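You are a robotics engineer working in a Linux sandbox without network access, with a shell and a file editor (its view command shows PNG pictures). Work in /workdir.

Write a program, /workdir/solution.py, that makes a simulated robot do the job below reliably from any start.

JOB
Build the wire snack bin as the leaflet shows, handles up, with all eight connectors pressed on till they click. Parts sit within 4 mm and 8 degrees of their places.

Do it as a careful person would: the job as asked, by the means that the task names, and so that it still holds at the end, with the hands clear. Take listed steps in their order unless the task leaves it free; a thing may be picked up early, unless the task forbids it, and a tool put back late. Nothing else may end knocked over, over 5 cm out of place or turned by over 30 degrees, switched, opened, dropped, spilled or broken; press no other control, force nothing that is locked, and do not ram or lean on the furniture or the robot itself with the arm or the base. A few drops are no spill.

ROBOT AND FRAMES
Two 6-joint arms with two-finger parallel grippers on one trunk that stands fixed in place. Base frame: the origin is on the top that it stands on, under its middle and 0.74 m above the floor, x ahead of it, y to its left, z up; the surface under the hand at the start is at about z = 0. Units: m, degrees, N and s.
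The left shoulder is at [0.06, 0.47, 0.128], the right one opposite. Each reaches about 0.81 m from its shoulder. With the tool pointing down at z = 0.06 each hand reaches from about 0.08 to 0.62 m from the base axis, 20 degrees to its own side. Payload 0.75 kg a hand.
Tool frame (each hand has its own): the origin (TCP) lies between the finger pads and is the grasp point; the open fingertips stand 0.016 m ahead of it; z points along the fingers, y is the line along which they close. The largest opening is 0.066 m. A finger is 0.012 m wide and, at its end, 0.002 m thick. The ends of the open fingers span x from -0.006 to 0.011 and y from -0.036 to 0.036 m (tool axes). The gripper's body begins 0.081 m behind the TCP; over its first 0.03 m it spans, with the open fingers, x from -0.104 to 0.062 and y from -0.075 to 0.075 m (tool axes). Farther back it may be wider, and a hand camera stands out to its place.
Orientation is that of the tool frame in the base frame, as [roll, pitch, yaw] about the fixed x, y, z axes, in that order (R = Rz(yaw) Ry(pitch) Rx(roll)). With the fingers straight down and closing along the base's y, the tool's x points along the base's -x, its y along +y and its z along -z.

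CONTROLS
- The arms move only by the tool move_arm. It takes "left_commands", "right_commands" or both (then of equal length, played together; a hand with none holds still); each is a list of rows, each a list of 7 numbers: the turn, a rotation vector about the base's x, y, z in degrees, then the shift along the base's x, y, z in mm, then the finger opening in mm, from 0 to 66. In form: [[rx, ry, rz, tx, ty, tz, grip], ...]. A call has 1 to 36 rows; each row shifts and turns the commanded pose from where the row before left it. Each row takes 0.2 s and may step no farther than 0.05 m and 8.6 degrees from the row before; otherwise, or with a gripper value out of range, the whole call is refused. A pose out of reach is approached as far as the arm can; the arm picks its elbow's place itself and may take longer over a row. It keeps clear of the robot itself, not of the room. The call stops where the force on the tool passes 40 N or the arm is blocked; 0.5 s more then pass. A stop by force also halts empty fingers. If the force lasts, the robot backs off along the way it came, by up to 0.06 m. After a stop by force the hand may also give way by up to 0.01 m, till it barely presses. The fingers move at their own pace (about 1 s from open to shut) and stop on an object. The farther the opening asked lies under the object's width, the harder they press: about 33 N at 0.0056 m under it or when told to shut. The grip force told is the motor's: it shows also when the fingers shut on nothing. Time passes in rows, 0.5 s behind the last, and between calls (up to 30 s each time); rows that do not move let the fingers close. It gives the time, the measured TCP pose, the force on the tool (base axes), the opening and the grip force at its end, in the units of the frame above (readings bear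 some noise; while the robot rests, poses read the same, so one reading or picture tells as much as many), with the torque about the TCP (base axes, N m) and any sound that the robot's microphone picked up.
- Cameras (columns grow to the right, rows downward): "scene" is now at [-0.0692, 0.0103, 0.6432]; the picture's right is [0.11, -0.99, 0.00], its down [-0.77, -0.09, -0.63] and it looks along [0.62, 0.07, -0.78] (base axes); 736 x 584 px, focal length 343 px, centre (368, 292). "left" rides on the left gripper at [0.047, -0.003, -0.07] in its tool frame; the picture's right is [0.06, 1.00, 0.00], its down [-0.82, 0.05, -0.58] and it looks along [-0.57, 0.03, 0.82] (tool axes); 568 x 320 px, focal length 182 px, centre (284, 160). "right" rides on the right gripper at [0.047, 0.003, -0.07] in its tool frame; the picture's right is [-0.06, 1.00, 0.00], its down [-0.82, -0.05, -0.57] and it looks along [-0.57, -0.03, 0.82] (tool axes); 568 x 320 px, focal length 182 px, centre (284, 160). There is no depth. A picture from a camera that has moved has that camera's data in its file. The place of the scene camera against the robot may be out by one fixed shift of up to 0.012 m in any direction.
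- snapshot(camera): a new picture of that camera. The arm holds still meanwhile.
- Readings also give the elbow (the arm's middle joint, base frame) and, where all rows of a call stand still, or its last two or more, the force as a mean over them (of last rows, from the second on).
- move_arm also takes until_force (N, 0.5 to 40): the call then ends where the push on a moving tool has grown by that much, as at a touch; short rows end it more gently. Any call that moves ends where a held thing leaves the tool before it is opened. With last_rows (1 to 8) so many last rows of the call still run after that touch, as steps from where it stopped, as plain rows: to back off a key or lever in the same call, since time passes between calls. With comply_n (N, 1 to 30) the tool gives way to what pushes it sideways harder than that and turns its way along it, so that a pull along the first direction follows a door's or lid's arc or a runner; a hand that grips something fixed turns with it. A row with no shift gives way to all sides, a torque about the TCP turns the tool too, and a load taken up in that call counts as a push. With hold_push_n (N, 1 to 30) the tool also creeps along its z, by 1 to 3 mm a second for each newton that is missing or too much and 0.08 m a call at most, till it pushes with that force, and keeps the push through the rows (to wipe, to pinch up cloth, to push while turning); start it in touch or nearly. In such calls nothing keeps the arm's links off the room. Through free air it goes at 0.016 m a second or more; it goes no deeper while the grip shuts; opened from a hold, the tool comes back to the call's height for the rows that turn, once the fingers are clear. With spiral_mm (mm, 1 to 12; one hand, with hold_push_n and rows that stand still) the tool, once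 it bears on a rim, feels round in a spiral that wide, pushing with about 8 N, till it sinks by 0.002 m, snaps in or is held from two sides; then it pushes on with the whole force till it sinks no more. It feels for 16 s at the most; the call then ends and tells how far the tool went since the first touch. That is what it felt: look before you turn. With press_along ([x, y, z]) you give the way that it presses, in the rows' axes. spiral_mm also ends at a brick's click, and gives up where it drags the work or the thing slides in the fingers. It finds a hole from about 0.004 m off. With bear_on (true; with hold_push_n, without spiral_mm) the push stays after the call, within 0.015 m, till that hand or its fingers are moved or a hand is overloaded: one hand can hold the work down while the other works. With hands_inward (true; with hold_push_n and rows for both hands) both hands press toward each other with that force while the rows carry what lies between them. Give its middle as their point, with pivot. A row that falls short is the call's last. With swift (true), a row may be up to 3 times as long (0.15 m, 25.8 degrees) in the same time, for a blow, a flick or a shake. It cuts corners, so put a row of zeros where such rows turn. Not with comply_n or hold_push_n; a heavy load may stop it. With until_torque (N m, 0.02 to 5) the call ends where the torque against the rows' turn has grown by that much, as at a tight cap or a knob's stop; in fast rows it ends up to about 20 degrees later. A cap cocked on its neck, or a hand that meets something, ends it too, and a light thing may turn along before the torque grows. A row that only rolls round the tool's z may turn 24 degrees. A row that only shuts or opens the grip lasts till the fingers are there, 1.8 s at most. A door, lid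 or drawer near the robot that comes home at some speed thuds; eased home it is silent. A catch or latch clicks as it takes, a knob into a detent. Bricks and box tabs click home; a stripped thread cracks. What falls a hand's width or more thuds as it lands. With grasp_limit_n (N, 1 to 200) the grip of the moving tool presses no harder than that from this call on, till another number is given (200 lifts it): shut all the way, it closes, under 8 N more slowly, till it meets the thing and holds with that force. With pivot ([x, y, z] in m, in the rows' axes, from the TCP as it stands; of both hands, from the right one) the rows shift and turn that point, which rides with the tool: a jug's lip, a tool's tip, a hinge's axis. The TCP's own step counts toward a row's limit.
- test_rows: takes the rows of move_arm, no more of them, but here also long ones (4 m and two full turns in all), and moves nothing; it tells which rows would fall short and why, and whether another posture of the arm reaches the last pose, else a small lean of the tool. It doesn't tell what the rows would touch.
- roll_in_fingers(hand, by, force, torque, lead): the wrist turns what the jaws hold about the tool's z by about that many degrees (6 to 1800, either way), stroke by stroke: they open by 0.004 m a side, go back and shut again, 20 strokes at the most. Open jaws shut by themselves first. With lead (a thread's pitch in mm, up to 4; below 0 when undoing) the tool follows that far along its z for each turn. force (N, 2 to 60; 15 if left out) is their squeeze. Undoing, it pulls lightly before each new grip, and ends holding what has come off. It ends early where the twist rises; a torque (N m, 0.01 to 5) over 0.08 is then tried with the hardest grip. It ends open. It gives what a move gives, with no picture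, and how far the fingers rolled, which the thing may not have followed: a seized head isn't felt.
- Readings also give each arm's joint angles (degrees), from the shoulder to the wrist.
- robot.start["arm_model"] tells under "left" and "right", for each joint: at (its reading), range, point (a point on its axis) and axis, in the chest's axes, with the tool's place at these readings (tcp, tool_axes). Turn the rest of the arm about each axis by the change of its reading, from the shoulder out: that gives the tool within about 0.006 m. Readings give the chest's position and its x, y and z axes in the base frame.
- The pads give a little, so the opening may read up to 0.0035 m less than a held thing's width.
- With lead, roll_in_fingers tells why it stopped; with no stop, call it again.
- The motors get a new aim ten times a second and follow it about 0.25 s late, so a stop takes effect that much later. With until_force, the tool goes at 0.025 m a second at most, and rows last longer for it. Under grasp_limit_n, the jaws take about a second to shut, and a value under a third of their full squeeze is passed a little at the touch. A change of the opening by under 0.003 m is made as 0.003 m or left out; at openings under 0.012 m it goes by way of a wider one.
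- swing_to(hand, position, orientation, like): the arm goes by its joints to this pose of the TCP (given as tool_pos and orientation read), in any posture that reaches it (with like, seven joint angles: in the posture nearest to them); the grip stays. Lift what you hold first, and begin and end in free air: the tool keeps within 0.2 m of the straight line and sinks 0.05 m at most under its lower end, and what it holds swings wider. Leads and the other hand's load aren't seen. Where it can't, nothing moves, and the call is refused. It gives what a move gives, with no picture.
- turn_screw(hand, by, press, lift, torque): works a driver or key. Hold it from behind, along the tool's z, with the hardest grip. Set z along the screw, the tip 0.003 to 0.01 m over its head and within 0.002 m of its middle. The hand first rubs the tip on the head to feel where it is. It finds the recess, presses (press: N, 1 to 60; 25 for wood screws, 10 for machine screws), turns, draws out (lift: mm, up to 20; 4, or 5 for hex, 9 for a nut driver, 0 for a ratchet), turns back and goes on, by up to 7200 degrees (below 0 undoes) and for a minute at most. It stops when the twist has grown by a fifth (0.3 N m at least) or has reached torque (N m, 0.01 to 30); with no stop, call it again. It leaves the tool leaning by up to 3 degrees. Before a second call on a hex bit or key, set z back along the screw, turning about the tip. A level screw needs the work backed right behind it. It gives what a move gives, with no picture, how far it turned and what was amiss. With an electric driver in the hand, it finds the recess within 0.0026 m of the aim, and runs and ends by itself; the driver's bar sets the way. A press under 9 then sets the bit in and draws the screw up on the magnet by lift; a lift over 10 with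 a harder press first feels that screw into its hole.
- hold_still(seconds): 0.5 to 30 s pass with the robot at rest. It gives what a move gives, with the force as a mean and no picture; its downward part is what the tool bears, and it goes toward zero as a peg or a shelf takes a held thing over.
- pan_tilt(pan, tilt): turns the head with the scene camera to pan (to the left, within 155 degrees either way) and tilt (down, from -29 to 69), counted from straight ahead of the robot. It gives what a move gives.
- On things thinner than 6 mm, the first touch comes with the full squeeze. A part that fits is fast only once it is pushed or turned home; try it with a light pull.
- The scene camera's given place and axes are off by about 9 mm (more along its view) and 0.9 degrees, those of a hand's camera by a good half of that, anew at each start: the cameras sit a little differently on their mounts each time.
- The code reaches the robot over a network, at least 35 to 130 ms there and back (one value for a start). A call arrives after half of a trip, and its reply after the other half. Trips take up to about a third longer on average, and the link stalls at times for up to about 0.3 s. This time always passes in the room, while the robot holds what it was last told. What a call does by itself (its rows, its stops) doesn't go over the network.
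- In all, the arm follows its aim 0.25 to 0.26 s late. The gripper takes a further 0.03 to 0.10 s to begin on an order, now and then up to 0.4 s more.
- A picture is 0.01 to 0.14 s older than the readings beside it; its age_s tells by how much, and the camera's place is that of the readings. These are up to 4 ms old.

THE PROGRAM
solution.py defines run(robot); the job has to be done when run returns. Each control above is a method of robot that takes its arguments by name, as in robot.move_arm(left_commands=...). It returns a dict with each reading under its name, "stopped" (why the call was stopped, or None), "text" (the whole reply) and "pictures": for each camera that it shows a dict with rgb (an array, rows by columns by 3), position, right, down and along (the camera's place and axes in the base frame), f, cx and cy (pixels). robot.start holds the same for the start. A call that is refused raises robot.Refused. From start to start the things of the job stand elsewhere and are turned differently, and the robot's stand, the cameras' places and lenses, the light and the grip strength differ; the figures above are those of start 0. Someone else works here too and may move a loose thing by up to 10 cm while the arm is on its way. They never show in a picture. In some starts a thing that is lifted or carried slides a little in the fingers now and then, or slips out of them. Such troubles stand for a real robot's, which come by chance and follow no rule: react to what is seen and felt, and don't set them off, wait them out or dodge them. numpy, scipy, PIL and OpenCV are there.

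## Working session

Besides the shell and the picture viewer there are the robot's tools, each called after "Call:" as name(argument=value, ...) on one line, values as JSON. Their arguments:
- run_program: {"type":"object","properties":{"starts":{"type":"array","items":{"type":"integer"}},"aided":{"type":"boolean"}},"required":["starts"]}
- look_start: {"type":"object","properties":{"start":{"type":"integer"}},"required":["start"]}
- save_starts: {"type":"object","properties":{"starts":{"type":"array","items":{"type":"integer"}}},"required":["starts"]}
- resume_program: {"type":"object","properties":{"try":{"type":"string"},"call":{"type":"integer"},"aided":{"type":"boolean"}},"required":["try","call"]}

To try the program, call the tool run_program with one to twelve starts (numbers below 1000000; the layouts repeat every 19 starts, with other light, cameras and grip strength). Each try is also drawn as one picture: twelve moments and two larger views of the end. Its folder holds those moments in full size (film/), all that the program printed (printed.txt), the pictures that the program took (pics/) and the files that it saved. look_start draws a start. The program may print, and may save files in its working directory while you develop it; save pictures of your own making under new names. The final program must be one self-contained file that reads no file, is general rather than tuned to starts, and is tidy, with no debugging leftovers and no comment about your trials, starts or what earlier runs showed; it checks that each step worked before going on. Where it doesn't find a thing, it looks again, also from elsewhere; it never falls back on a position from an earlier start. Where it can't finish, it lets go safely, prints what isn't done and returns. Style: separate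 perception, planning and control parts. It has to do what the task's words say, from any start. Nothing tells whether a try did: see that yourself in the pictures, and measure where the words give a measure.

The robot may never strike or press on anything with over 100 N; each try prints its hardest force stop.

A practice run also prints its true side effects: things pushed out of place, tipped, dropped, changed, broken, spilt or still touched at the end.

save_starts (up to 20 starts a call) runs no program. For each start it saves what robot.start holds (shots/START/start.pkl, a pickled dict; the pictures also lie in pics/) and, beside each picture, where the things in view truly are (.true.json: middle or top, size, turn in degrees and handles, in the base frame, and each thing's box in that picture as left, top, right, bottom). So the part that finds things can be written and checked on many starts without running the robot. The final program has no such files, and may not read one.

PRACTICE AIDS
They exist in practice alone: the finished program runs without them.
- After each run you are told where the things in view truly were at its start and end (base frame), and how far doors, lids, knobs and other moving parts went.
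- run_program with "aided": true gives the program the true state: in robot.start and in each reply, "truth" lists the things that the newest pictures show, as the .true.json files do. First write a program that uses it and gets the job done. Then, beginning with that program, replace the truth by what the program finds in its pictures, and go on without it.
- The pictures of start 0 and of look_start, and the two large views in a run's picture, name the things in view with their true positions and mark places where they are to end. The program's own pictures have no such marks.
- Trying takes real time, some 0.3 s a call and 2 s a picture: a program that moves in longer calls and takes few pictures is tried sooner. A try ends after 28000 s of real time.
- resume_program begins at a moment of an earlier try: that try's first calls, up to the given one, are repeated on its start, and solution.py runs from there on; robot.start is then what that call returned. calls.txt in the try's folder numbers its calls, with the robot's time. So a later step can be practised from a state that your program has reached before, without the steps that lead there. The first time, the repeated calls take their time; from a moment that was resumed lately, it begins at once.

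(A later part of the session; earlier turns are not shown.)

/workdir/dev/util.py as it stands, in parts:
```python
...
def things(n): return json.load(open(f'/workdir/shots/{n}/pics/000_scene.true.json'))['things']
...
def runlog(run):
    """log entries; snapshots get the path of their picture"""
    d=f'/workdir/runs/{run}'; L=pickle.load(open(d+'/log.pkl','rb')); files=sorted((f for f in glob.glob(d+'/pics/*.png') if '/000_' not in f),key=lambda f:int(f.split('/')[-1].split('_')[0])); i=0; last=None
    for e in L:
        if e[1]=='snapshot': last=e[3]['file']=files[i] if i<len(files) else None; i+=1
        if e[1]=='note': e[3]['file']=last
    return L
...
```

```bash
cd /workdir; cat src/50_planning.py src/60_control.py
```

```text
# ---------------------------------------------------------------------------
# Planning
# ---------------------------------------------------------------------------

PARKED = np.array([0, -10, 85, 0, 100, 0]) * DEG


def block(T, size, rounding=0.0):
    """An obstacle standing on the pose T: a box whose upright edges may be rounded."""
    return T @ shift(z=size[2] / 2), np.array(size) / 2 - [rounding, rounding, 0], rounding


def part_blocks(kind, T):
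    if kind.slots:
        return [block(T, (kind.length, kind.length, kind.height), RADIUS)]
    handle = [block(T, (0.07, 2 * WIRE, kind.height + kind.handle))] if kind.handle else []
    return [block(T, (kind.length, 2 * WIRE, kind.height))] + handle


def part_balls(kind, T):
    if kind.slots:
        points, radius = np.array([[0, 0, kind.height / 2]]), RADIUS + 0.004
    else:
        along = np.linspace(-0.5, 0.5, 9) * (kind.length - 0.012)
        points, radius = grid(along, 0, np.linspace(0.006, kind.height - 0.006, 5)), 0.007
    return np.c_[place(T, points), np.full(len(points), radius)]


def hand_balls(opening, load=None):
    """The hand, and the part that it holds (posed in the tool frame), as balls."""
    rows = [*both_fingers(FINGER_BALLS, opening), BODY_BALLS + [0, 0, 0, 0.003]]
    return np.vstack(rows + ([part_balls(load.kind, load.pose)] if load else []))


def arm_balls(arm, q, hand):
    """Centres (for each posture) and radii of the balls of a hand and of its arm."""
    root, elbow, wrist = np.moveaxis(arm.chain(q)[1][..., 1:4, :], -2, 0)
    links = [elbow + share * (wrist - elbow) for share in (0, 0.2, 0.4, 0.6, 0.8)]
    links += [root + share * (elbow - root) for share in (0.4, 0.7)]
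    return (np.concatenate([place(arm.tool(q), hand[:, :3]), np.stack(links, -2)], -2),
            np.r_[hand[:, 3], np.full(len(links), 0.045)])


@dataclass
class Obstacles:
    blocks: list
    balls: tuple = (np.zeros((0, 3)), np.zeros(0))  # of the other arm
    table: bool = True

    def clearance(self, centres, radii):
        """For each set of balls, how far the nearest is from any obstacle (up to 6 cm)."""
        least = np.minimum(centres[..., 2] - radii if self.table else np.inf,
                           np.full(centres.shape[:-1], 0.06))
        radii = np.broadcast_to(radii, least.shape)
        for T, half, rounding in self.blocks:
            near = norm(centres - T[:3, 3]) - radii < norm(half) + rounding + 0.06
            out = abs((centres[near] - T[:3, 3]) @ T[:3, :3]) - half
            beside = norm(np.maximum(out[:, :2], 0)) + np.minimum(out[:, :2].max(1), 0) - rounding
            distance = (np.hypot(np.maximum(beside, 0), np.maximum(out[:, 2], 0))
                        + np.minimum(np.maximum(beside, out[:, 2]), 0))
            least[near] = np.minimum(least[near], distance - radii[near])
        if len(self.balls[1]):
            apart = cdist(centres.reshape(-1, 3), self.balls[0]) - self.balls[1]
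            least = np.minimum(least, apart.min(1).reshape(least.shape) - radii)
        return least.min(-1)


class Room:
    """What is known of the table. Built parts are posed in the frame of the floor panel."""

    def __init__(self):
        self.floor = self.leaflet = self.tray = self.rack = None
        self.rack_known = False
        self.loose = []
        self.built = {}

    def fitted(self, kind):
        return [seat[1] for seat in self.built if seat[0] is kind]

    def free_spots(self):
        """Places in and around the connector tray where a loose connector may stand."""
        spots = grid(np.arange(-0.34, 0.18, 0.003), span(0.26, 0.003), 0) + self.tray[:3, 3]
        spots[:, 2] = TRAY_FLOOR * (abs(place(inv(self.tray), spots)[:, :2]) < np.array(TRAY[:2]) / 2).all(1)
        taken = Obstacles(self.fixtures()[1:2] + self.bin(self.floor)[:1], table=False)
        return spots[taken.clearance(spots[:, None], np.zeros(1)) > 0.01]

    def fixtures(self):
        board = self.leaflet @ pose(turn(1, -LEAFLET_LEAN), (LEAFLET[0] / 2, 0, 0))
        return [block(board @ shift(x=-0.06), (0.12, LEAFLET[1], LEAFLET[2] / np.cos(LEAFLET_LEAN))),
                block(self.leaflet, (*LEAFLET[:2], 0.01)), block(self.tray, (*TRAY[:2], 0.008)),
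                block(self.rack, (*TRAY[:2], 0.022 if self.rack_known else 0.145))]

    def around_bin(self, skip=()):
        return self.fixtures() + [b for part in self.loose if part not in skip
                                  for b in part_blocks(part.kind, part.pose)]

    def bin(self, floor, skip=()):
        blocks = [block(floor, (*2 * (STUDS[0, :2] + RADIUS), DISC_HEIGHT), RADIUS)]
        blocks += [block(floor @ shift(*stud), (0.01, 0.01, STUD_HEIGHT)) for stud in STUDS]
        return blocks + [b for part in self.built.values() if part not in skip
                         for b in part_blocks(part.kind, floor @ part.pose)]

    def blocks(self, skip=()):
        return self.around_bin(skip) + self.bin(self.floor, skip)


def strain(arm, poses, hand, obstacles, least=0.002, roomy=0.012):
    """Joint angles for tool poses, and a cost that grows near obstacles and joint limits."""
    q, room = arm.joints(poses)
    cost = np.full(room.shape, np.inf)
    reached = room > 3 * DEG
    if reached.any():
        clear = obstacles.clearance(*arm_balls(arm, q[reached], hand))
        cost[reached] = np.where(clear < least, np.inf,
                                 3 * np.clip(1 - clear / roomy, 0, 1) ** 2
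                                 + 3 * np.clip(1 - room[reached] / (25 * DEG), 0, 1) ** 2)
    return q, cost


def route(arm, start, goal, hand, obstacles, margin=0.02):
    """Postures to pass through, straight in joint space, or None."""
    ends = obstacles.clearance(*arm_balls(arm, np.array([start, goal]), hand))

    def asides(q):
        raised, room = arm.joints(pose(t=np.outer([0.04, 0.08, 0.14], UP)) @ arm.tool(q), q)
        drawn = q - np.outer([12, 25, 40], [0, DEG, 0, 0, 0, 0])
        return [q, *raised[room > 3 * DEG], *drawn, np.r_[q[0], PARKED[1:]]]

    def stepped(vias):
        legs = [np.linspace(a, b, 2 + int(abs(b - a).max() / (2 * DEG)))
                for a, b in zip([start] + vias, vias + [goal])]
        return np.vstack(legs)

    options = [[a, b] for a, b in product(asides(start), asides(goal))]
    options.sort(key=lambda vias: abs(np.diff([start, *vias, goal], axis=0)).max(1).sum())
    for vias in options:
        path = stepped(vias)
        centres, radii = arm_balls(arm, path, hand)
        gone = np.r_[0, np.cumsum(norm(np.diff(centres[:, 0], axis=0)))]
        needed = np.minimum(margin, np.minimum(ends[0] + 0.2 * gone,
                                               ends[1] + 0.2 * (gone[-1] - gone)) - 0.002)
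        if (obstacles.clearance(centres, radii) >= needed).all():
            return [q for q in vias if q is not start and q is not goal] + [goal]
    return None


def bearing(arm, points):
    out = points - arm.shoulder
    return np.arctan2(out[..., 1], out[..., 0])


def viewpoints(arm, target, distances, rolls=(0,)):
    """Tool poses whose camera has the target between the fingertips, and their lines of sight."""
    heading, tilt, roll, distance = grid(bearing(arm, target) + span(90, 15) * DEG,
                                         np.arange(-20, 71, 10) * DEG, rolls, distances).T
    R = pointing(heading, tilt) @ turn(2, roll)
    mount = arm.mount()
    sights = R @ mount[:3, :3] @ np.array([0, -0.29, 0.957])
    return pose(R, target - distance[:, None] * sights - R @ mount[:3, 3]), sights


def fresh_view(arm, target, distances, steepness, hand, obstacles, taken, rolls=(0,)):
    """A posture for a picture of the target that differs from the postures already taken."""
    poses, sights = viewpoints(arm, target, distances, rolls)
    down = np.arcsin(-sights[:, 2]) / DEG
    keep = (down > steepness[0]) & (down < steepness[1])
    q, cost = strain(arm, poses[keep], hand, obstacles, 0.04, 0.06)
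    cost = cost + abs(q[:, 3]) * 0.2 + abs(q[:, 5]) * 0.2 - 2 * np.sin(down[keep] * DEG)
    if taken:
        cost -= 3 * np.minimum(cdist(q * [3, 2, 2, 1, 1, 0.5], np.array(taken)
                                     * [3, 2, 2, 1, 1, 0.5]).min(1), 1.5)
    return q[cost.argmin()] if np.isfinite(cost).any() else None


CONNECTOR_OPENING = 0.048
SEAT_HEIGHTS = {FOOT: DISC_HEIGHT, TOP: 0.114, LONG: 0.02, SHORT: 0.02}
BACKED = shift(z=-0.045)  # in the tool frame: where the hand waits and looks before it grips


def connector_seat(kind, corner):
    return shift(*STUDS[corner, :2], SEAT_HEIGHTS[kind])


def connector_grips(kind):
    """Tool poses in a connector's frame, and how little each is liked."""
    heading, tilt, depth = grid(np.arange(0, 360, 7.5) * DEG,
                                np.array([12, 20, 28, 36, 44, 52]) * DEG, [0.005, 0.009]).T
    grips = pose(pointing(heading, tilt), np.outer(kind.height - depth, UP)) @ shift(x=-0.002)
    return grips, abs(tilt / DEG - 18) / 20 + 0.3 * (depth < 0.008)


def twist(q):
    """Pressing with a rolled forearm loads its weakest joint."""
    return 0.5 * abs(np.sin(q[..., 3]))


def plan_connector(arm, parts, seat, room, other):
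    """The loose connector to fetch, the grip on it and its pose on the seat; None if none works."""
    kind = parts[0].kind
    grips, cost = connector_grips(kind)
    seats = seat @ flat(0, 0, np.arange(4) * np.pi / 2)
    hand = hand_balls(CONNECTOR_OPENING)
    obstacles = Obstacles(room.blocks(), other)
    q, placing = strain(arm, seats[:, None] @ grips, hand_balls(0.042), obstacles, roomy=0.006)
    placing += twist(q) + strain(arm, shift(z=0.03) @ seats[:, None] @ grips, hand, obstacles)[1]
    cost = cost + placing.min(0)
    usable = np.flatnonzero(np.isfinite(cost))
    best, choice = np.inf, None
    for part in parts if len(usable) else ():
        obstacles = Obstacles(room.blocks([part]), other)
        total = cost[usable] + sum(share * strain(arm, T, hand, obstacles)[1] for share, T in (
            (1.0, part.pose @ grips[usable]), (0.3, part.pose @ grips[usable] @ BACKED),
            (0.3, shift(z=0.05) @ part.pose @ grips[usable])))
        if total.min() < best:
            best, k = total.min(), usable[total.argmin()]
            choice = part, grips[k], inv(seat) @ seats[placing[:, k].argmin()]
    return choice


def footprint(floors):
    points = np.vstack([np.linspace(STUDS[i - 1], STUDS[i], 7)[1:] for i in range(4)])
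    return place(floors, points + 0.005 * UP), np.full(len(points), RADIUS)


def awkwardness(arm, room):
    """A function that tells, for points on the table, how hard it is to fit connectors there."""
    xs, ys = np.arange(0.26, 0.76, 0.015), np.arange(-0.2, 0.42, 0.015)
    points = grid(xs, ys, 0)[:, None]
    swing, tilt = grid(span(30, 30) * DEG, np.array([20, 28, 36, 44, 52]) * DEG).T
    axes = pointing(bearing(arm, points) + swing, tilt)
    costs = [strain(arm, pose(axes, points + (SEAT_HEIGHTS[kind] + kind.height) * UP),
                    hand_balls(CONNECTOR_OPENING), Obstacles(room.fixtures()), roomy=0.02)[1]
             for kind in (FOOT, TOP)]
    cost = np.minimum((np.max(costs, 0) + abs(tilt / DEG - 18) / 20).min(1), 12)
    table = RegularGridInterpolator((xs, ys), cost.reshape(len(xs), -1), bounds_error=False,
                                    fill_value=12)
    return lambda spots: table(spots[..., :2])


def site_cost(arm, floors, room):
    """How awkward it is for the arm to build on the floor panel at these poses."""
    studs = place(floors, STUDS)
    askew = abs(wrap(yaw_of(floors) - bearing(arm, floors[..., :3, 3]) - np.pi / 4, np.pi / 2))
    clear = Obstacles(room.around_bin(), table=False).clearance(*footprint(floors))
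    return (0.03 * awkwardness(arm, room)(studs).sum(-1) + 0.025 * askew
            + 0.3 * np.maximum(norm(studs - arm.shoulder).max(-1) - 0.6, 0)
            + 0.7 * np.maximum(0.03 - clear, 0) + 1.0 * (clear < 0.012))


def plan_drag(arm, room, other):
    """A foot, a grip on it and the floor panel's way to a better site; None if none is better."""
    around = Obstacles(room.around_bin(), table=False)
    x, y, yaw = *room.floor[:2, 3], yaw_of(room.floor)
    moves = grid(span(0.18, 0.012), span(0.2, 0.0125), span(105, 7.5) * DEG)
    moves = moves[x + moves[:, 0] > min(room.leaflet[0, 3] + 0.18, x - 0.001)]
    cost = site_cost(arm, flat(*(moves + [x, y, yaw]).T), room)
    cost += 0.02 * norm(moves[:, :2]) + 0.005 * abs(moves[:, 2])
    now = cost[norm(moves).argmin()]
    needed = min(0.008, around.clearance(*footprint(room.floor[None]))[0] - 0.002)
    grips, dislike = connector_grips(FOOT)
    grips, dislike = grips[1::2], dislike[1::2]
    share = np.linspace(0, 1, 21)[:, None]
    tried = 0
    for k in np.argsort(cost)[:600]:
        if cost[k] > now - 0.012 or tried == 40:
            break
        for shifting, turning in (share, share), (share ** 2, share ** 0.5), (share ** 0.5, share ** 2):
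            way = flat(*([x, y, yaw] + moves[k] * np.c_[shifting, shifting, turning]).T)
            if around.clearance(*footprint(way)).min() < needed:
                continue
            tried += 1
            for corner in room.fitted(FOOT):
                held = way[::5, None] @ room.built[FOOT, corner].pose @ grips
                held = np.concatenate([held, held[[0, -1]] @ BACKED])
                q, costs = strain(arm, held, hand_balls(CONNECTOR_OPENING),
                                  Obstacles(room.around_bin(), other), 0.005)
                costs = dislike + costs.max(0) + np.where(
                    abs(np.diff(q[:5], axis=0)).max((0, 2)) > 60 * DEG, np.inf, 0)
                if costs.min() < 5:
                    return corner, grips[costs.argmin()], way
            break
    return None
# ---------------------------------------------------------------------------
# Control
# ---------------------------------------------------------------------------


class Trouble(Exception):
    """A step did not work out."""


class Hand:
    """Moves one arm to true poses, making up for the play that friction gives its joints."""

    PLAY = np.array([0.11, 1.15, 0.36, 0.17, 0.25, 0.15]) * DEG
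    DOUBT = np.array([0.06, 0.5, 0.17, 0.15, 0.13, 0.1]) * DEG  # of a step that turns a joint back
    STIFFNESS = np.array([5.0, 6.0, 5.0, 2.3, 2.3, 1.0]) / DEG  # N m / rad

    def __init__(self, robot, side):
        self.robot, self.side = robot, side
        self.arm = Arm(robot.start, side)
        self.opening = WIDEST
        self.load = None  # the part in the fingers, posed in the tool frame
        self.clicked = False
        self._note(robot.start)
        self.aim = self.q.copy()
        self.slack = np.zeros(6)  # the way in which each joint was last driven

    def _note(self, reply):
        self.q = self.arm.read_joints(reply)
        self.read_pose = self.arm.read_tool(reply)
        self.width = reply[self.side + "_width"]
        self.force = np.array(reply[self.side + "_ft_force"])
        self.clicked |= "click" in reply.get("text", "")

    @property
    def tool(self):
        return self.arm.tool(self.q)

    @property
    def balls(self):
        return hand_balls(self.width, self.load)

    def send(self, aims, **options):
        """Runs the motors' aim through these joint angles; says whether nothing stopped it."""
        chain = [self.aim]
        for aim in aims:
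            step = gap(*self.arm.chain(np.array([chain[-1], aim]))[0])
            count = 1 + int(max(norm(step[:3]) / (6.5 * DEG), norm(step[3:]) / 0.035,
                                abs(aim - chain[-1]).max() / (6 * DEG)))
            chain.extend(np.linspace(chain[-1], aim, count + 1)[1:])
        for first in range(0, len(chain) - 1, 36):
            part = np.array(chain[first:first + 37])
            poses = self.arm.chain(part)[0]
            steps = gap(poses[:-1], poses[1:])
            rows = np.c_[steps[:, :3] / DEG, steps[:, 3:] * 1000,
                         np.full(len(steps), self.opening * 1000)]
            reply = self.robot.move_arm(**{self.side + "_commands": rows.tolist()}, **options)
            self._note(reply)
            self.aim = part[-1]
            if "commanded pose is now the measured one" in reply["text"] or reply["stopped"]:
                self.aim, self.slack = self.q.copy(), np.zeros(6)
                return False
        return True

    def follow(self, path, **options):
        """Leads the joints through these readings."""
        sag = self.aim - self.q - self.slack * self.PLAY
        aims, last = [], self.q
        for q in path:
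            slack = np.where(abs(q - last) > 0.01 * DEG, np.sign(q - last), self.slack)
            if (slack != self.slack).any() and abs(q - last).max() > 2 * DEG:
                aims.append(last + sag + slack * self.PLAY)
            aims.append(q + sag + slack * self.PLAY)
            last, self.slack = q, slack
        return self.send(aims, **options)

    def glide(self, target, step=0.01, **options):
        """Moves the tool along a straight line."""
        way = gap(self.tool, target)
        count = 1 + int(max(norm(way[3:]) / step, norm(way[:3]) / (4 * DEG)))
        poses = nudged(self.tool, np.outer(np.arange(1, count + 1) / count, way))
        path, room = self.arm.joints(poses, self.q)
        if room[-1] < min(-2 * DEG, room[0]):
            raise Trouble("a straight move leads out of reach")
        return self.follow(path, **options)

    def miss(self, target, point):
        """The turn to the target pose, and the shift that this means for a point on the tool."""
        way = gap(self.tool, target)
        return np.r_[way[:3], way[3:] + np.cross(way[:3], point - self.tool[:3, 3])]

    def nudge(self, target, point, weights):
        """One small step toward a pose; it turns a joint back only where that pays."""
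        slope = weights[:, None] * self.arm.jacobian(self.q, point)
        wish = weights * self.miss(target, point)
        doubts = (norm(slope.T) * self.DOUBT) ** 2
        best, step = np.inf, None
        for signs in product((1, -1), repeat=6):
            sizes, rest = nnls(slope * signs, wish)
            cost = rest ** 2 + doubts[(signs != self.slack) & (sizes > 0)].sum()
            if cost < best:
                best, step = cost, sizes * signs
        return self.follow([self.q + step])

    def push(self, force, point):
        """Shifts the motors' aim so that the force on a tool that is held up grows by this much."""
        torque = self.arm.jacobian(self.q, point)[3:].T @ -force
        return self.send([self.aim + torque / self.STIFFNESS])

    def grip(self, opening):
        self.opening = opening
        self.send([self.aim])
```

```bash
cd /workdir; cat src/70_job.py dev/wrap.py dev/expb.py dev/util.py dev/rooms.py dev/sub.py
```

```text
# ---------------------------------------------------------------------------
# The job
# ---------------------------------------------------------------------------

FINE_WEIGHTS = np.array([0.05, 0.05, 0.04, 1, 1, 0.4])


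class Builder:
    """The left hand fits every part; the right hand passes it the panels and watches."""

    def __init__(self, robot):
        self.robot, self.room = robot, Room()
        self.left, self.right = Hand(robot, "left"), Hand(robot, "right")
        self.eyes = Eyes(robot, (self.left, self.right), self.room)

    # -- getting about

    def other_balls(self, hand):
        other = self.right if hand is self.left else self.left
        return arm_balls(other.arm, other.q, other.balls)

    def obstacles(self, hand, skip=()):
        return Obstacles(self.room.blocks(skip), self.other_balls(hand))

    def travel(self, hand, q, margin=0.025):
        for leeway_left in margin, margin / 2:
            vias = route(hand.arm, hand.q, q, hand.balls, self.obstacles(hand), leeway_left)
            if vias:
                break
        else:
            raise Trouble("no free way for the %s arm" % hand.side)
        if not hand.follow([q for via in vias for q in (via, via)]):
            raise Trouble("the %s arm was stopped on its way" % hand.side)

    def reach(self, hand, T):
        q, room = hand.arm.joints(T)
        if room < 0:
            raise Trouble("out of the %s arm's reach" % hand.side)
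        self.travel(hand, q)

    def park(self, hand):
        if abs(hand.q - PARKED).max() > 5 * DEG:
            self.travel(hand, PARKED)

    def settle(self, hand, target, point, drops, weights=FINE_WEIGHTS):
        """Comes down on a pose through these heights over it, as downward steps end most exactly."""
        for drop in drops:
            hand.nudge(shift(z=drop) @ target, point + drop * UP, weights)

    # -- looking around

    def survey(self):
        for hand in self.left, self.right:
            lifts = hand.q - np.outer(np.arange(0, 40, 2), [0, DEG, 0, 0, 0, 0])
            high = lifts[np.argmax(hand.arm.tool(lifts)[:, 2, 3] > 0.33)]
            hand.follow([high, high, np.r_[0, high[1:]], PARKED])
        self.look_over_table()
        for hand in self.right, self.left:
            self.calibrate(hand)
            self.park(hand)
        self.look_over_table()
        self.find_connectors()

    def look_over_table(self):
        for head in None, (0, 52), (15, 45), (-15, 45):
            if head:
                self.robot.pan_tilt(pan=head[0], tilt=head[1])
            view = self.eyes.snap("scene")
            if self.eyes.sight_floor(view) & self.eyes.sight_fixtures(view):
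                return
        raise Trouble("the floor panel, the trays or the leaflet are not to be seen")

    def look(self, hand, target, distances, steepness, taken, rolls=(0,)):
        """A picture of the target from a posture unlike those taken before."""
        q = fresh_view(hand.arm, target, distances, steepness, hand.balls, self.obstacles(hand),
                       taken, rolls)
        if q is None:
            raise Trouble("no place to look from")
        taken.append(q)
        self.travel(hand, q, 0.04)
        return self.eyes.snap(hand.side)

    def calibrate(self, hand):
        taken, good = [], 0
        for _ in range(12):
            view = self.look(hand, self.room.floor[:3, 3], (0.2, 0.26, 0.32), (38, 90), taken,
                             (0, -70 * DEG, 70 * DEG) if good > 1 else (0,))
            self.eyes.sight_fingers(view)
            good += self.eyes.sight_floor(view, rough=good < 3)
            if good == 6:
                return
        raise Trouble("the %s camera does not make out the floor panel" % hand.side)

    def find_connectors(self):
        room, views, taken = self.room, [], []
        self.left.grip(WIDEST)
        for x, y in (0.03, 0), (-0.14, 0), (-0.05, 0), (-0.1, -0.1), (-0.1, 0.1), (0.05, 0):
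            views.append(self.look(self.left, room.tray[:3, 3] + [x, y, 0], (0.22, 0.28), (40, 62),
                                   taken))
            if len(views) > 2:
                self.eyes.sight_connectors(views)
                if sum(bool(part.kind.slots) for part in room.loose) == 8 - len(
                        room.fitted(FOOT) + room.fitted(TOP)):
                    return

    # -- connectors

    def take(self, hand, target, opening):
        """From its waiting pose the hand moves in on a part and shuts."""
        if hand.opening != opening:
            hand.grip(opening)
        hand.glide(target @ shift(z=-0.025))
        if not hand.glide(shift(z=0.005) @ target, until_force=15):
            raise Trouble("the %s hand met something on its way in" % hand.side)
        self.settle(hand, target, target[:3, 3], (0.002, 0))
        hand.grip(0)

    def fetch_connector(self, kind, seat):
        """Takes a loose connector up; gives the turn about its axis that it is to have on the seat."""
        hand, room = self.left, self.room
        for _ in range(4):
            parts = [part for part in room.loose if part.kind is kind]
            plan = parts and plan_connector(hand.arm, parts, room.floor @ seat, room,
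                                            self.other_balls(hand))
            if plan:
                part, grip, spin = plan
                planned = part.pose
                self.reach(hand, planned @ grip @ BACKED)
            if not plan or not self.eyes.sight_connector(self.eyes.snap(hand.side), part):
                self.find_connectors()
            elif abs(gap(planned, part.pose) / np.repeat([5 * DEG, 0.004], 3)).max() < 1:
                break
        else:
            raise Trouble("no %s can be gripped" % kind.name)
        self.take(hand, part.pose @ grip, CONNECTOR_OPENING)
        if abs(hand.width - 0.034) > 0.004:
            raise Trouble("the grip missed the %s" % kind.name)
        room.loose.remove(part)
        hand.load = Part(kind, inv(hand.tool) @ part.pose)
        hand.load.pose[1, 3] = 0
        hand.glide(shift(z=0.05) @ hand.tool)
        return spin

    def sink(self, hand, seat, engaged, weights=FINE_WEIGHTS):
        """Lowers the held part onto its seat; gives the free force reading and the height left."""
        target, point = seat @ inv(hand.load.pose), seat[:3, 3]
        hand.glide(shift(z=engaged + 0.016) @ target)
        self.settle(hand, target, point, engaged + np.array([0.012, 0.009, 0.006]), weights)
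        free = hand.force
        for _ in range(24):
            now = hand.tool @ hand.load.pose
            height = now[2, 3] - point[2]
            if hand.force[2] - free[2] > 7 or height < -0.004:
                break
            if height > engaged:
                off = norm((now[:3, 3] - point)[:2]) > 0.0007 and height < engaged + 0.004
                self.settle(hand, target, point, [height - (0.0005 if off else 0.0025)], weights)
            else:
                hand.nudge(shift(z=-0.003) @ hand.tool, now[:3, 3], weights * [1, 1, 1, 1, 1, 2.5])
        return free, height

    def press(self, hand, point, free):
        """Raises a straight downward push till a click is heard, and eases off again."""
        start = hand.aim
        for level in 12, 17, 22, 26, 29, 31, 32:
            if hand.clicked:
                break
            missing = level * UP - (hand.force - free)
            if not hand.push(np.clip(missing * [0.6, 0.6, 0.9], -7, 7), point):
                return hand.clicked
        hand.send([start])
        return hand.clicked

    def let_go(self, hand, opening):
        hand.grip(opening)
        hand.load = None
        hand.glide(hand.tool @ BACKED)

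    def fit_connector(self, kind, corner):
        hand, room = self.left, self.room
        seat = connector_seat(kind, corner)
        seat = seat @ self.fetch_connector(kind, seat)
        self.reach(hand, shift(z=0.05) @ room.floor @ seat @ inv(hand.load.pose))
        view = self.eyes.snap(hand.side)
        self.eyes.sight_floor(view)
        self.eyes.sight_held_connector(view)
        hand.clicked = False
        free, height = self.sink(hand, room.floor @ seat, STUD_HEIGHT - DISC_HEIGHT)
        self.press(hand, (room.floor @ seat)[:3, 3], free)
        self.let_go(hand, CONNECTOR_OPENING)
        room.built[kind, corner] = Part(kind, connector_seat(kind, corner))

    def drag_floor(self):
        """Slides the floor panel, by a fitted foot, to where the left hand reaches all of it."""
        hand, room = self.left, self.room
        for _ in range(3):
            plan = plan_drag(hand.arm, room, self.other_balls(hand))
            if not plan:
                return
            corner, grip, way = plan
            grip = room.built[FOOT, corner].pose @ grip
            self.reach(hand, room.floor @ grip @ BACKED)
            self.eyes.sight_floor(self.eyes.snap(hand.side))
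            self.take(hand, room.floor @ grip, CONNECTOR_OPENING)
            grip = inv(room.floor) @ hand.tool
            for leg in np.array_split(way[1:], 4):
                hand.follow(hand.arm.joints(shift(z=0.001) @ leg @ grip, hand.q)[0])
            room.floor = levelled(hand.tool @ inv(grip))
            self.let_go(hand, CONNECTOR_OPENING)
            self.find_floor(moved=True)

    def find_floor(self, moved=False):
        taken, good = [], 0
        self.left.grip(WIDEST)
        for _ in range(5):
            view = self.look(self.left, self.room.floor[:3, 3], (0.18, 0.24), (40, 90), taken)
            good += self.eyes.sight_floor(view, moved and not good)
            if good == 2:
                return
        raise Trouble("the floor panel is not to be seen")

    def fit_feet(self):
        room = self.room
        for _ in range(4):
            bare = [corner for corner in range(4) if corner not in room.fitted(FOOT)]
            away = norm(place(room.floor, STUDS[bare]) - self.left.arm.shoulder)
            self.fit_connector(FOOT, bare[away.argmin()])
            if len(bare) == 4:
                self.drag_floor()
import pickle as _pk, time as _time, traceback as _tb
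np.set_printoptions(precision=2, suppress=True, linewidth=200)
def g6(A,B): return gap(A,B)/np.r_[[DEG]*3,[.001]*3]
class Spy:
    def __init__(s, robot):
        s.r=robot; s.start=robot.start; s.Refused=robot.Refused; s.n=0; s.t0=_time.time(); s.log=[]; s.limit=globals().get('LIMIT',2400)
        s.last=robot.start; s.seen={}; s.pics=0; s.sounds=[]
        _pk.dump({k:v for k,v in robot.start.items()},open('start.pkl','wb'))
    def __reduce__(s): return (_get_spy,())
    def __getattr__(s, name):
        f=getattr(s.r,name)
        def call(**kw):
            if _time.time()-s.t0>s.limit: raise SystemExit('wall clock')
            r=f(**kw); s.n+=1
            if 'left_tool_pos' in r: s.last=r
            if name=='snapshot': s.pics+=1; s.truth=r.get('truth',[])
            extra=[l for l in r['text'].split('\n') if not l.startswith(('time','left_','right_','chest','head pan','left joints','right joints','stops so far'))]
            if extra and name!='snapshot': say('   !',s.n,' | '.join(extra)[:230])
            s.log.append((s.n,name,kw,{k:v for k,v in r.items() if k!='pictures'}))
            return r
        return call
    def note(s,tag,**kw): s.log.append((s.n,'note',tag,_pk.loads(_pk.dumps(kw))))
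def _get_spy(): return SPY
def say(*a): print(*a,file=TRACE,flush=True)
def checkpoint(b,tag): _pk.dump(b,open(f'ck_{SPY.n}.pkl','wb')); say('checkpoint',tag,SPY.n)
def _as_lib():
    import sys,types
    m=types.ModuleType('lib'); m.__dict__.update(globals()); sys.modules['lib']=m
    for o in list(globals().values()):
        if getattr(o,'__module__',None)==__name__ and isinstance(o,(type,types.FunctionType)): o.__module__='lib'
    Kind.__reduce__=lambda s:[n for n in('FOOT','TOP','LONG','SHORT') if globals()[n] is s][0]
def restore(path):
    b=_pk.load(open(path,'rb')); return b
def _spy_on():
    _as_lib()
    g=globals(); m0=g['match']; v0=View.__init__
    def init(s,*a): v0(s,*a); s.index=SPY.pics; s.call=SPY.n
    View.__init__=init
    def match(views,shape,*a,**k):
        r=m0(views,shape,*a,**k)
        for v in views:
            M=carried(r.pose,shape((v.eye-r.pose[:3,3])@r.pose[:3,:3])); uv=v.project(M[:,:3])[0]
            SPY.log.append((SPY.n,'match',v.index,dict(uv=uv[v.shows(uv)].astype('float32'),share=r.share,count=r.count,pose=r.pose,camera=v.camera,by=_tb.extract_stack(limit=2)[0].name)))
        return r
    g['match']=match
    p0=Eyes.posed
    def posed(s,v):
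        r=p0(s,v); SPY.log.append((SPY.n,'view',v.index,dict(camera=v.camera,name=v.name,q={k:h.q for k,h in s.hands.items()},tool={k:h.tool for k,h in s.hands.items()},mount={k:h.arm.mount() for k,h in s.hands.items()},width={k:h.width for k,h in s.hands.items()},load={k:h.load and (h.load.kind.name,h.load.pose.copy()) for k,h in s.hands.items()},floor=s.room.floor))); return r
    Eyes.posed=posed
    def trace(cls,name):
        f=getattr(cls,name)
        def w(s,*a,**k):
            before=s.room.floor; loads={n:h.load and h.load.pose.copy() for n,h in s.hands.items()}; parts=[(p,p.pose.copy()) for p in a if isinstance(p,Part)]
            r=f(s,*a,**k); o=[]
            if name=='sight_floor' and before is not None: o=[g6(before,s.room.floor)[2:5],'cost %.0f n %d'%(s.calibration.cost,len(s.calibration.stands))]
            if 'held' in name: o=[g6(loads[n],h.load.pose) for n,h in s.hands.items() if h.load]
            o+=[g6(T,p.pose) for p,T in parts]
            say('  ',SPY.n,name,*['%s#%d'%(v.name,v.index) for v in a if isinstance(v,View)],r if isinstance(r,(bool,np.bool_,type(None))) else '',*o); return r
        setattr(cls,name,w)
    for n in dir(Eyes):
        if n.startswith('sight_'): trace(Eyes,n)
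    def step(name):
        f=getattr(Builder,name)
        def w(s,*a,**k):
            say(SPY.n,name,*[getattr(x,'name',getattr(x,'side',x)) for x in a if isinstance(x,(Kind,Hand,int,str,np.integer))],'wall %.0f cpu %.0f'%(_time.time()-SPY.t0,_time.process_time()))
            old=s.__dict__.get('_ref')
            if name in('sink',): s._ref=a[1]; Hand._watch=(a[0],a[1])
            try: return f(s,*a,**k)
            except Trouble as e: say('   TROUBLE in',name,e); raise
            finally:
                if name in('let_go',): Hand._watch=None
        setattr(Builder,name,w)
    for n,f in list(vars(Builder).items()):
        if callable(f) and not n.startswith('_') and n not in('other_balls','obstacles','travel','reach','settle','look','park'): step(n)
    Hand._watch=None; n0=Hand._note
    def _note(s,r):
        n0(s,r)
        if Hand._watch and Hand._watch[0] is s and s.load: say('     ',SPY.n,g6(Hand._watch[1],s.tool@s.load.pose),'F',s.force,'w %.1f'%(s.width*1000))
    Hand._note=_note
_run=run
def run(robot):
    global SPY,TRACE
    TRACE=open('trace.txt','w'); SPY=Spy(robot); c0=_time.process_time(); _spy_on()
    try: _run(SPY)
    except BaseException: print(_tb.format_exc()[-900:]); say(_tb.format_exc())
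    finally:
        _pk.dump(SPY.log,open('log.pkl','wb')); print('calls',SPY.n,'pics',SPY.pics,'wall %.0f cpu %.0f'%(_time.time()-SPY.t0,_time.process_time()-c0))
LIMIT=1200
def run(robot):
    b=Builder(robot); b.survey(); checkpoint(b,'survey')
    for p in b.room.loose: say(p.kind.name,p.pose[:3,3]*1000,round(yaw_of(p.pose)/DEG))
    try: b.fit_feet()
    finally: checkpoint(b,'feet')
    b.park(b.left)
    b.eyes.sight_floor(b.eyes.snap('scene'))
    taken=[]
    for i in range(5): b.look(b.right,b.room.rack[:3,3]+[0,0,.07],(.2,.26),(25,70),taken)
    b.park(b.right); checkpoint(b,'end')
import sys,json,pickle,glob,time; sys.path.insert(0,'/workdir/dev')
from lib import *
from tile import tile
np.set_printoptions(precision=2,suppress=True,linewidth=200)
import lib; lib._get_spy=lambda:None
def pic(path):
    d=json.load(open(path[:-4]+'.json')); d['rgb']=cv2.imread(path)[...,::-1].copy(); return d
def draw(v,pts,s=2,img=None,col=(0,255,0),r=6):
    if img is None: img=cv2.resize(v.rgb.astype('uint8'),None,fx=s,fy=s,interpolation=cv2.INTER_CUBIC)
    uv,z=v.project(np.asarray(pts)[:,:3])
    for u in (uv[z>0.01]+.5)*s-.5:
        if abs(u).max()<1e4: cv2.circle(img,(int(round(u[0]*8)),int(round(u[1]*8))),r,col,-1,cv2.LINE_AA,3)
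    return img
def shp(v,shape,T): return carried(T,shape((v.eye-T[:3,3])@T[:3,:3]))
def things(n): return json.load(open(f'/workdir/shots/{n}/pics/000_scene.true.json'))['things']
def g6(A,B): return gap(A,B)/np.r_[[DEG]*3,[.001]*3]
def runlog(run):
    """log entries; snapshots get the path of their picture"""
    d=f'/workdir/runs/{run}'; L=pickle.load(open(d+'/log.pkl','rb')); files=sorted((f for f in glob.glob(d+'/pics/*.png') if '/000_' not in f),key=lambda f:int(f.split('/')[-1].split('_')[0])); i=0; last=None
    for e in L:
        if e[1]=='snapshot': last=e[3]['file']=files[i] if i<len(files) else None; i+=1
        if e[1]=='note': e[3]['file']=last
    return L
def notes(L,tag): return [e[3] for e in L if e[1]=='note' and e[2]==tag]
def overlay(run,idx,s=2,by=None,crop=None):
    """picture number idx (1-based, order of snapshots) with the logged matches"""
    L=runlog(run); f=[e[3]['file'] for e in L if e[1]=='snapshot'][idx-1]
    img=cv2.resize(cv2.imread(f)[...,::-1],None,fx=s,fy=s,interpolation=cv2.INTER_CUBIC); txt=[]
    for e in L:
        if e[1]=='match' and e[2]==idx and (by is None or e[3]['by'] in by):
            col=(0,255,0) if e[3]['share']>.7 else (255,255,0) if e[3]['share']>.5 else (255,0,0)
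            for u in (e[3]['uv']+.5)*s-.5: cv2.circle(img,(int(round(u[0]*8)),int(round(u[1]*8))),6,col,-1,cv2.LINE_AA,3)
            txt.append('%s %.2f'%(e[3]['by'][-9:],e[3]['share']))
    if crop: img=img[crop[1]*s:crop[3]*s,crop[0]*s:crop[2]*s].copy()
    cv2.putText(img,'#%d '%idx+' '.join(txt)[:110],(4,14),0,.45,(0,255,255),1)
    return img
def view_of(run,idx,L=None):
    L=L or runlog(run); f=[e[3]['file'] for e in L if e[1]=='snapshot'][idx-1]
    d=[e[3] for e in L if e[1]=='view' and e[2]==idx][-1]; v=View(pic(f),d['name']); v.camera=d['camera']; v.info=d; v.index=idx
    if v.name!='scene': hide_fingers(v,v.camera@inv(d['mount'][v.name]),d['width'][v.name])
    return v
def joint_log(run,side):
    st=pickle.load(open(f'/workdir/runs/{run}/start.pkl','rb')); A=Arm(st,side); aim=A.read_joints(st); T=A.chain(aim)[0]; out=[]
    for e in runlog(run):
        if e[1]=='move_arm' and side+'_commands' in e[2]:
            for r in e[2][side+'_commands']: T=nudged(T,np.r_[np.array(r[:3])*DEG,np.array(r[3:6])/1000])
            q=A.read_joints(e[3])
            if e[3]['stopped']: T=A.chain(q)[0]
            out.append((e[0],A.solve(T,q)[0],q,np.array(e[3][side+'_ft_force']),len(e[2][side+'_commands'])))
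    return out
import sys; sys.path.insert(0,'/workdir/dev')
from util import *
KINDS={'foot connector':FOOT,'top connector':TOP,'long wire panel':LONG,'short wire panel':SHORT}
def room_of(n):
    st=pickle.load(open(f'/workdir/shots/{n}/start.pkl','rb')); R=Room(); v=View(st['pictures']['scene'],'scene')
    e=Eyes(None,[],R); e.sight_fixtures(v)
    for t in things(n):
        T=flat(*t['centre'][:2],t['yaw']*DEG,t['foot_top_z'][0]); Q=T@flat(0,0,-np.pi/2)
        if t['name'] in KINDS: R.loose.append(Part(KINDS[t['name']],T))
        if 'floor' in t['name']: R.floor=T
        if 'leaf' in t['name']: R.leaflet=Q
        if t['name']=='connector tray': R.tray=Q
        if t['name']=='panel tray': R.rack=Q
    return R,Arm(st,'left'),Arm(st,'right')
if __name__=='__main__':
  for n in range(19):
    R,A,B=room_of(n); other=arm_balls(B,PARKED,hand_balls(.066)); t0=time.time()
    c=int(norm(place(R.floor,STUDS)-A.shoulder).argmin()); R.built[FOOT,c]=Part(FOOT,connector_seat(FOOT,c)); o=[]
    for i in range(3):
        p=plan_drag(A,R,other)
        if not p: break
        o.append(np.round(g6(R.floor,p[2][-1])[2:5])); R.floor=p[2][-1]
    t1=time.time(); tl=[]
    for c in range(4):
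        p=plan_connector(A,[x for x in R.loose if x.kind is FOOT],R.floor@connector_seat(FOOT,c),R,other); tl.append(p and round(180-lean_of(p[1])/DEG))
    print(n,*o,'site',R.floor[:2,3],round(yaw_of(R.floor)/DEG),'far %.3f'%norm((place(R.floor,STUDS)-A.shoulder)[:,:2]).max(),tl,'%.1f %.1f'%(t1-t0,time.time()-t1))
def sub(f,*pairs):
    f='/workdir/'+f; s=open(f).read()
    for a,b in pairs:
        assert a in s,(f,a); s=s.replace(a,b)
    open(f,'w').write(s)
def between(f,a,b,new):
    f='/workdir/'+f; s=open(f).read(); i=s.index(a); j=s.index(b,i+1) if b else len(s); open(f,'w').write(s[:i]+new+s[j:])
```

```bash
cd /workdir; cat dev/tile.py; python - <<'P'
import sys; sys.path.insert(0,'dev')
from util import *
L=runlog('009_start8')
f=[e[3]['file'] for e in L if e[1]=='snapshot']
print(len(f), f[29:])
ims=[cv2.imread(x)[...,::-1] for x in f[30:34]]
im=np.vstack([np.hstack(ims[:2]),np.hstack(ims[2:])])
cv2.imwrite('/tmp/a.png',cv2.resize(im,None,fx=1.5,fy=1.5,interpolation=cv2.INTER_CUBIC)[...,::-1])
for t in things(8): 
    if 'panel' in t['name']: print({k:t[k] for k in t if k!='box'})
P
```

```text
import sys
from PIL import Image
def tile(files,out,cols=2,scale=1.5,crop=None):
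    ims=[Image.open(f).convert('RGB') if isinstance(f,str) else Image.fromarray(f) for f in files]
    if crop: ims=[i.crop(crop) for i in ims]
    ims=[i.resize((int(i.width*scale),int(i.height*scale)),Image.LANCZOS) for i in ims]
    w=max(i.width for i in ims);h=max(i.height for i in ims)
    W=Image.new('RGB',(w*cols,h*((len(ims)+cols-1)//cols)))
    for k,i in enumerate(ims): W.paste(i,(w*(k%cols),h*(k//cols)))
    W.save(out)
if __name__=='__main__':
    tile(sys.argv[4:],sys.argv[1],int(sys.argv[2]),float(sys.argv[3]))
34 ['/workdir/runs/009_start8/pics/228_right.png', '/workdir/runs/009_start8/pics/230_right.png', '/workdir/runs/009_start8/pics/232_right.png', '/workdir/runs/009_start8/pics/235_right.png', '/workdir/runs/009_start8/pics/237_right.png']
{'name': 'wire floor panel', 'centre': [0.493, 0.085, 0.008], 'size': [0.256, 0.186, 0.016], 'yaw': 148.0, 'tilt': 0, 'foot_top_z': [0.0, 0.016]}
{'name': 'long wire panel', 'centre': [0.516, -0.285, 0.073], 'size': [0.214, 0.004, 0.138], 'yaw': 178.0, 'tilt': 2, 'foot_top_z': [0.004, 0.142]}
{'name': 'short wire panel', 'centre': [0.518, -0.238, 0.062], 'size': [0.144, 0.004, 0.115], 'yaw': 178.0, 'tilt': 2, 'foot_top_z': [0.004, 0.119]}
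{'name': 'long wire panel', 'centre': [0.52, -0.19, 0.073], 'size': [0.214, 0.004, 0.138], 'yaw': 178.0, 'tilt': 2, 'foot_top_z': [0.004, 0.142]}
{'name': 'short wire panel', 'centre': [0.521, -0.142, 0.062], 'size': [0.144, 0.004, 0.115], 'yaw': 178.0, 'tilt': 2, 'foot_top_z': [0.004, 0.119]}
{'name': 'panel tray', 'centre': [0.518, -0.216, 0.011], 'size': [0.21, 0.27, 0.022], 'yaw': 88.0, 'tilt': 0, 'foot_top_z': [0.0, 0.022]}
```

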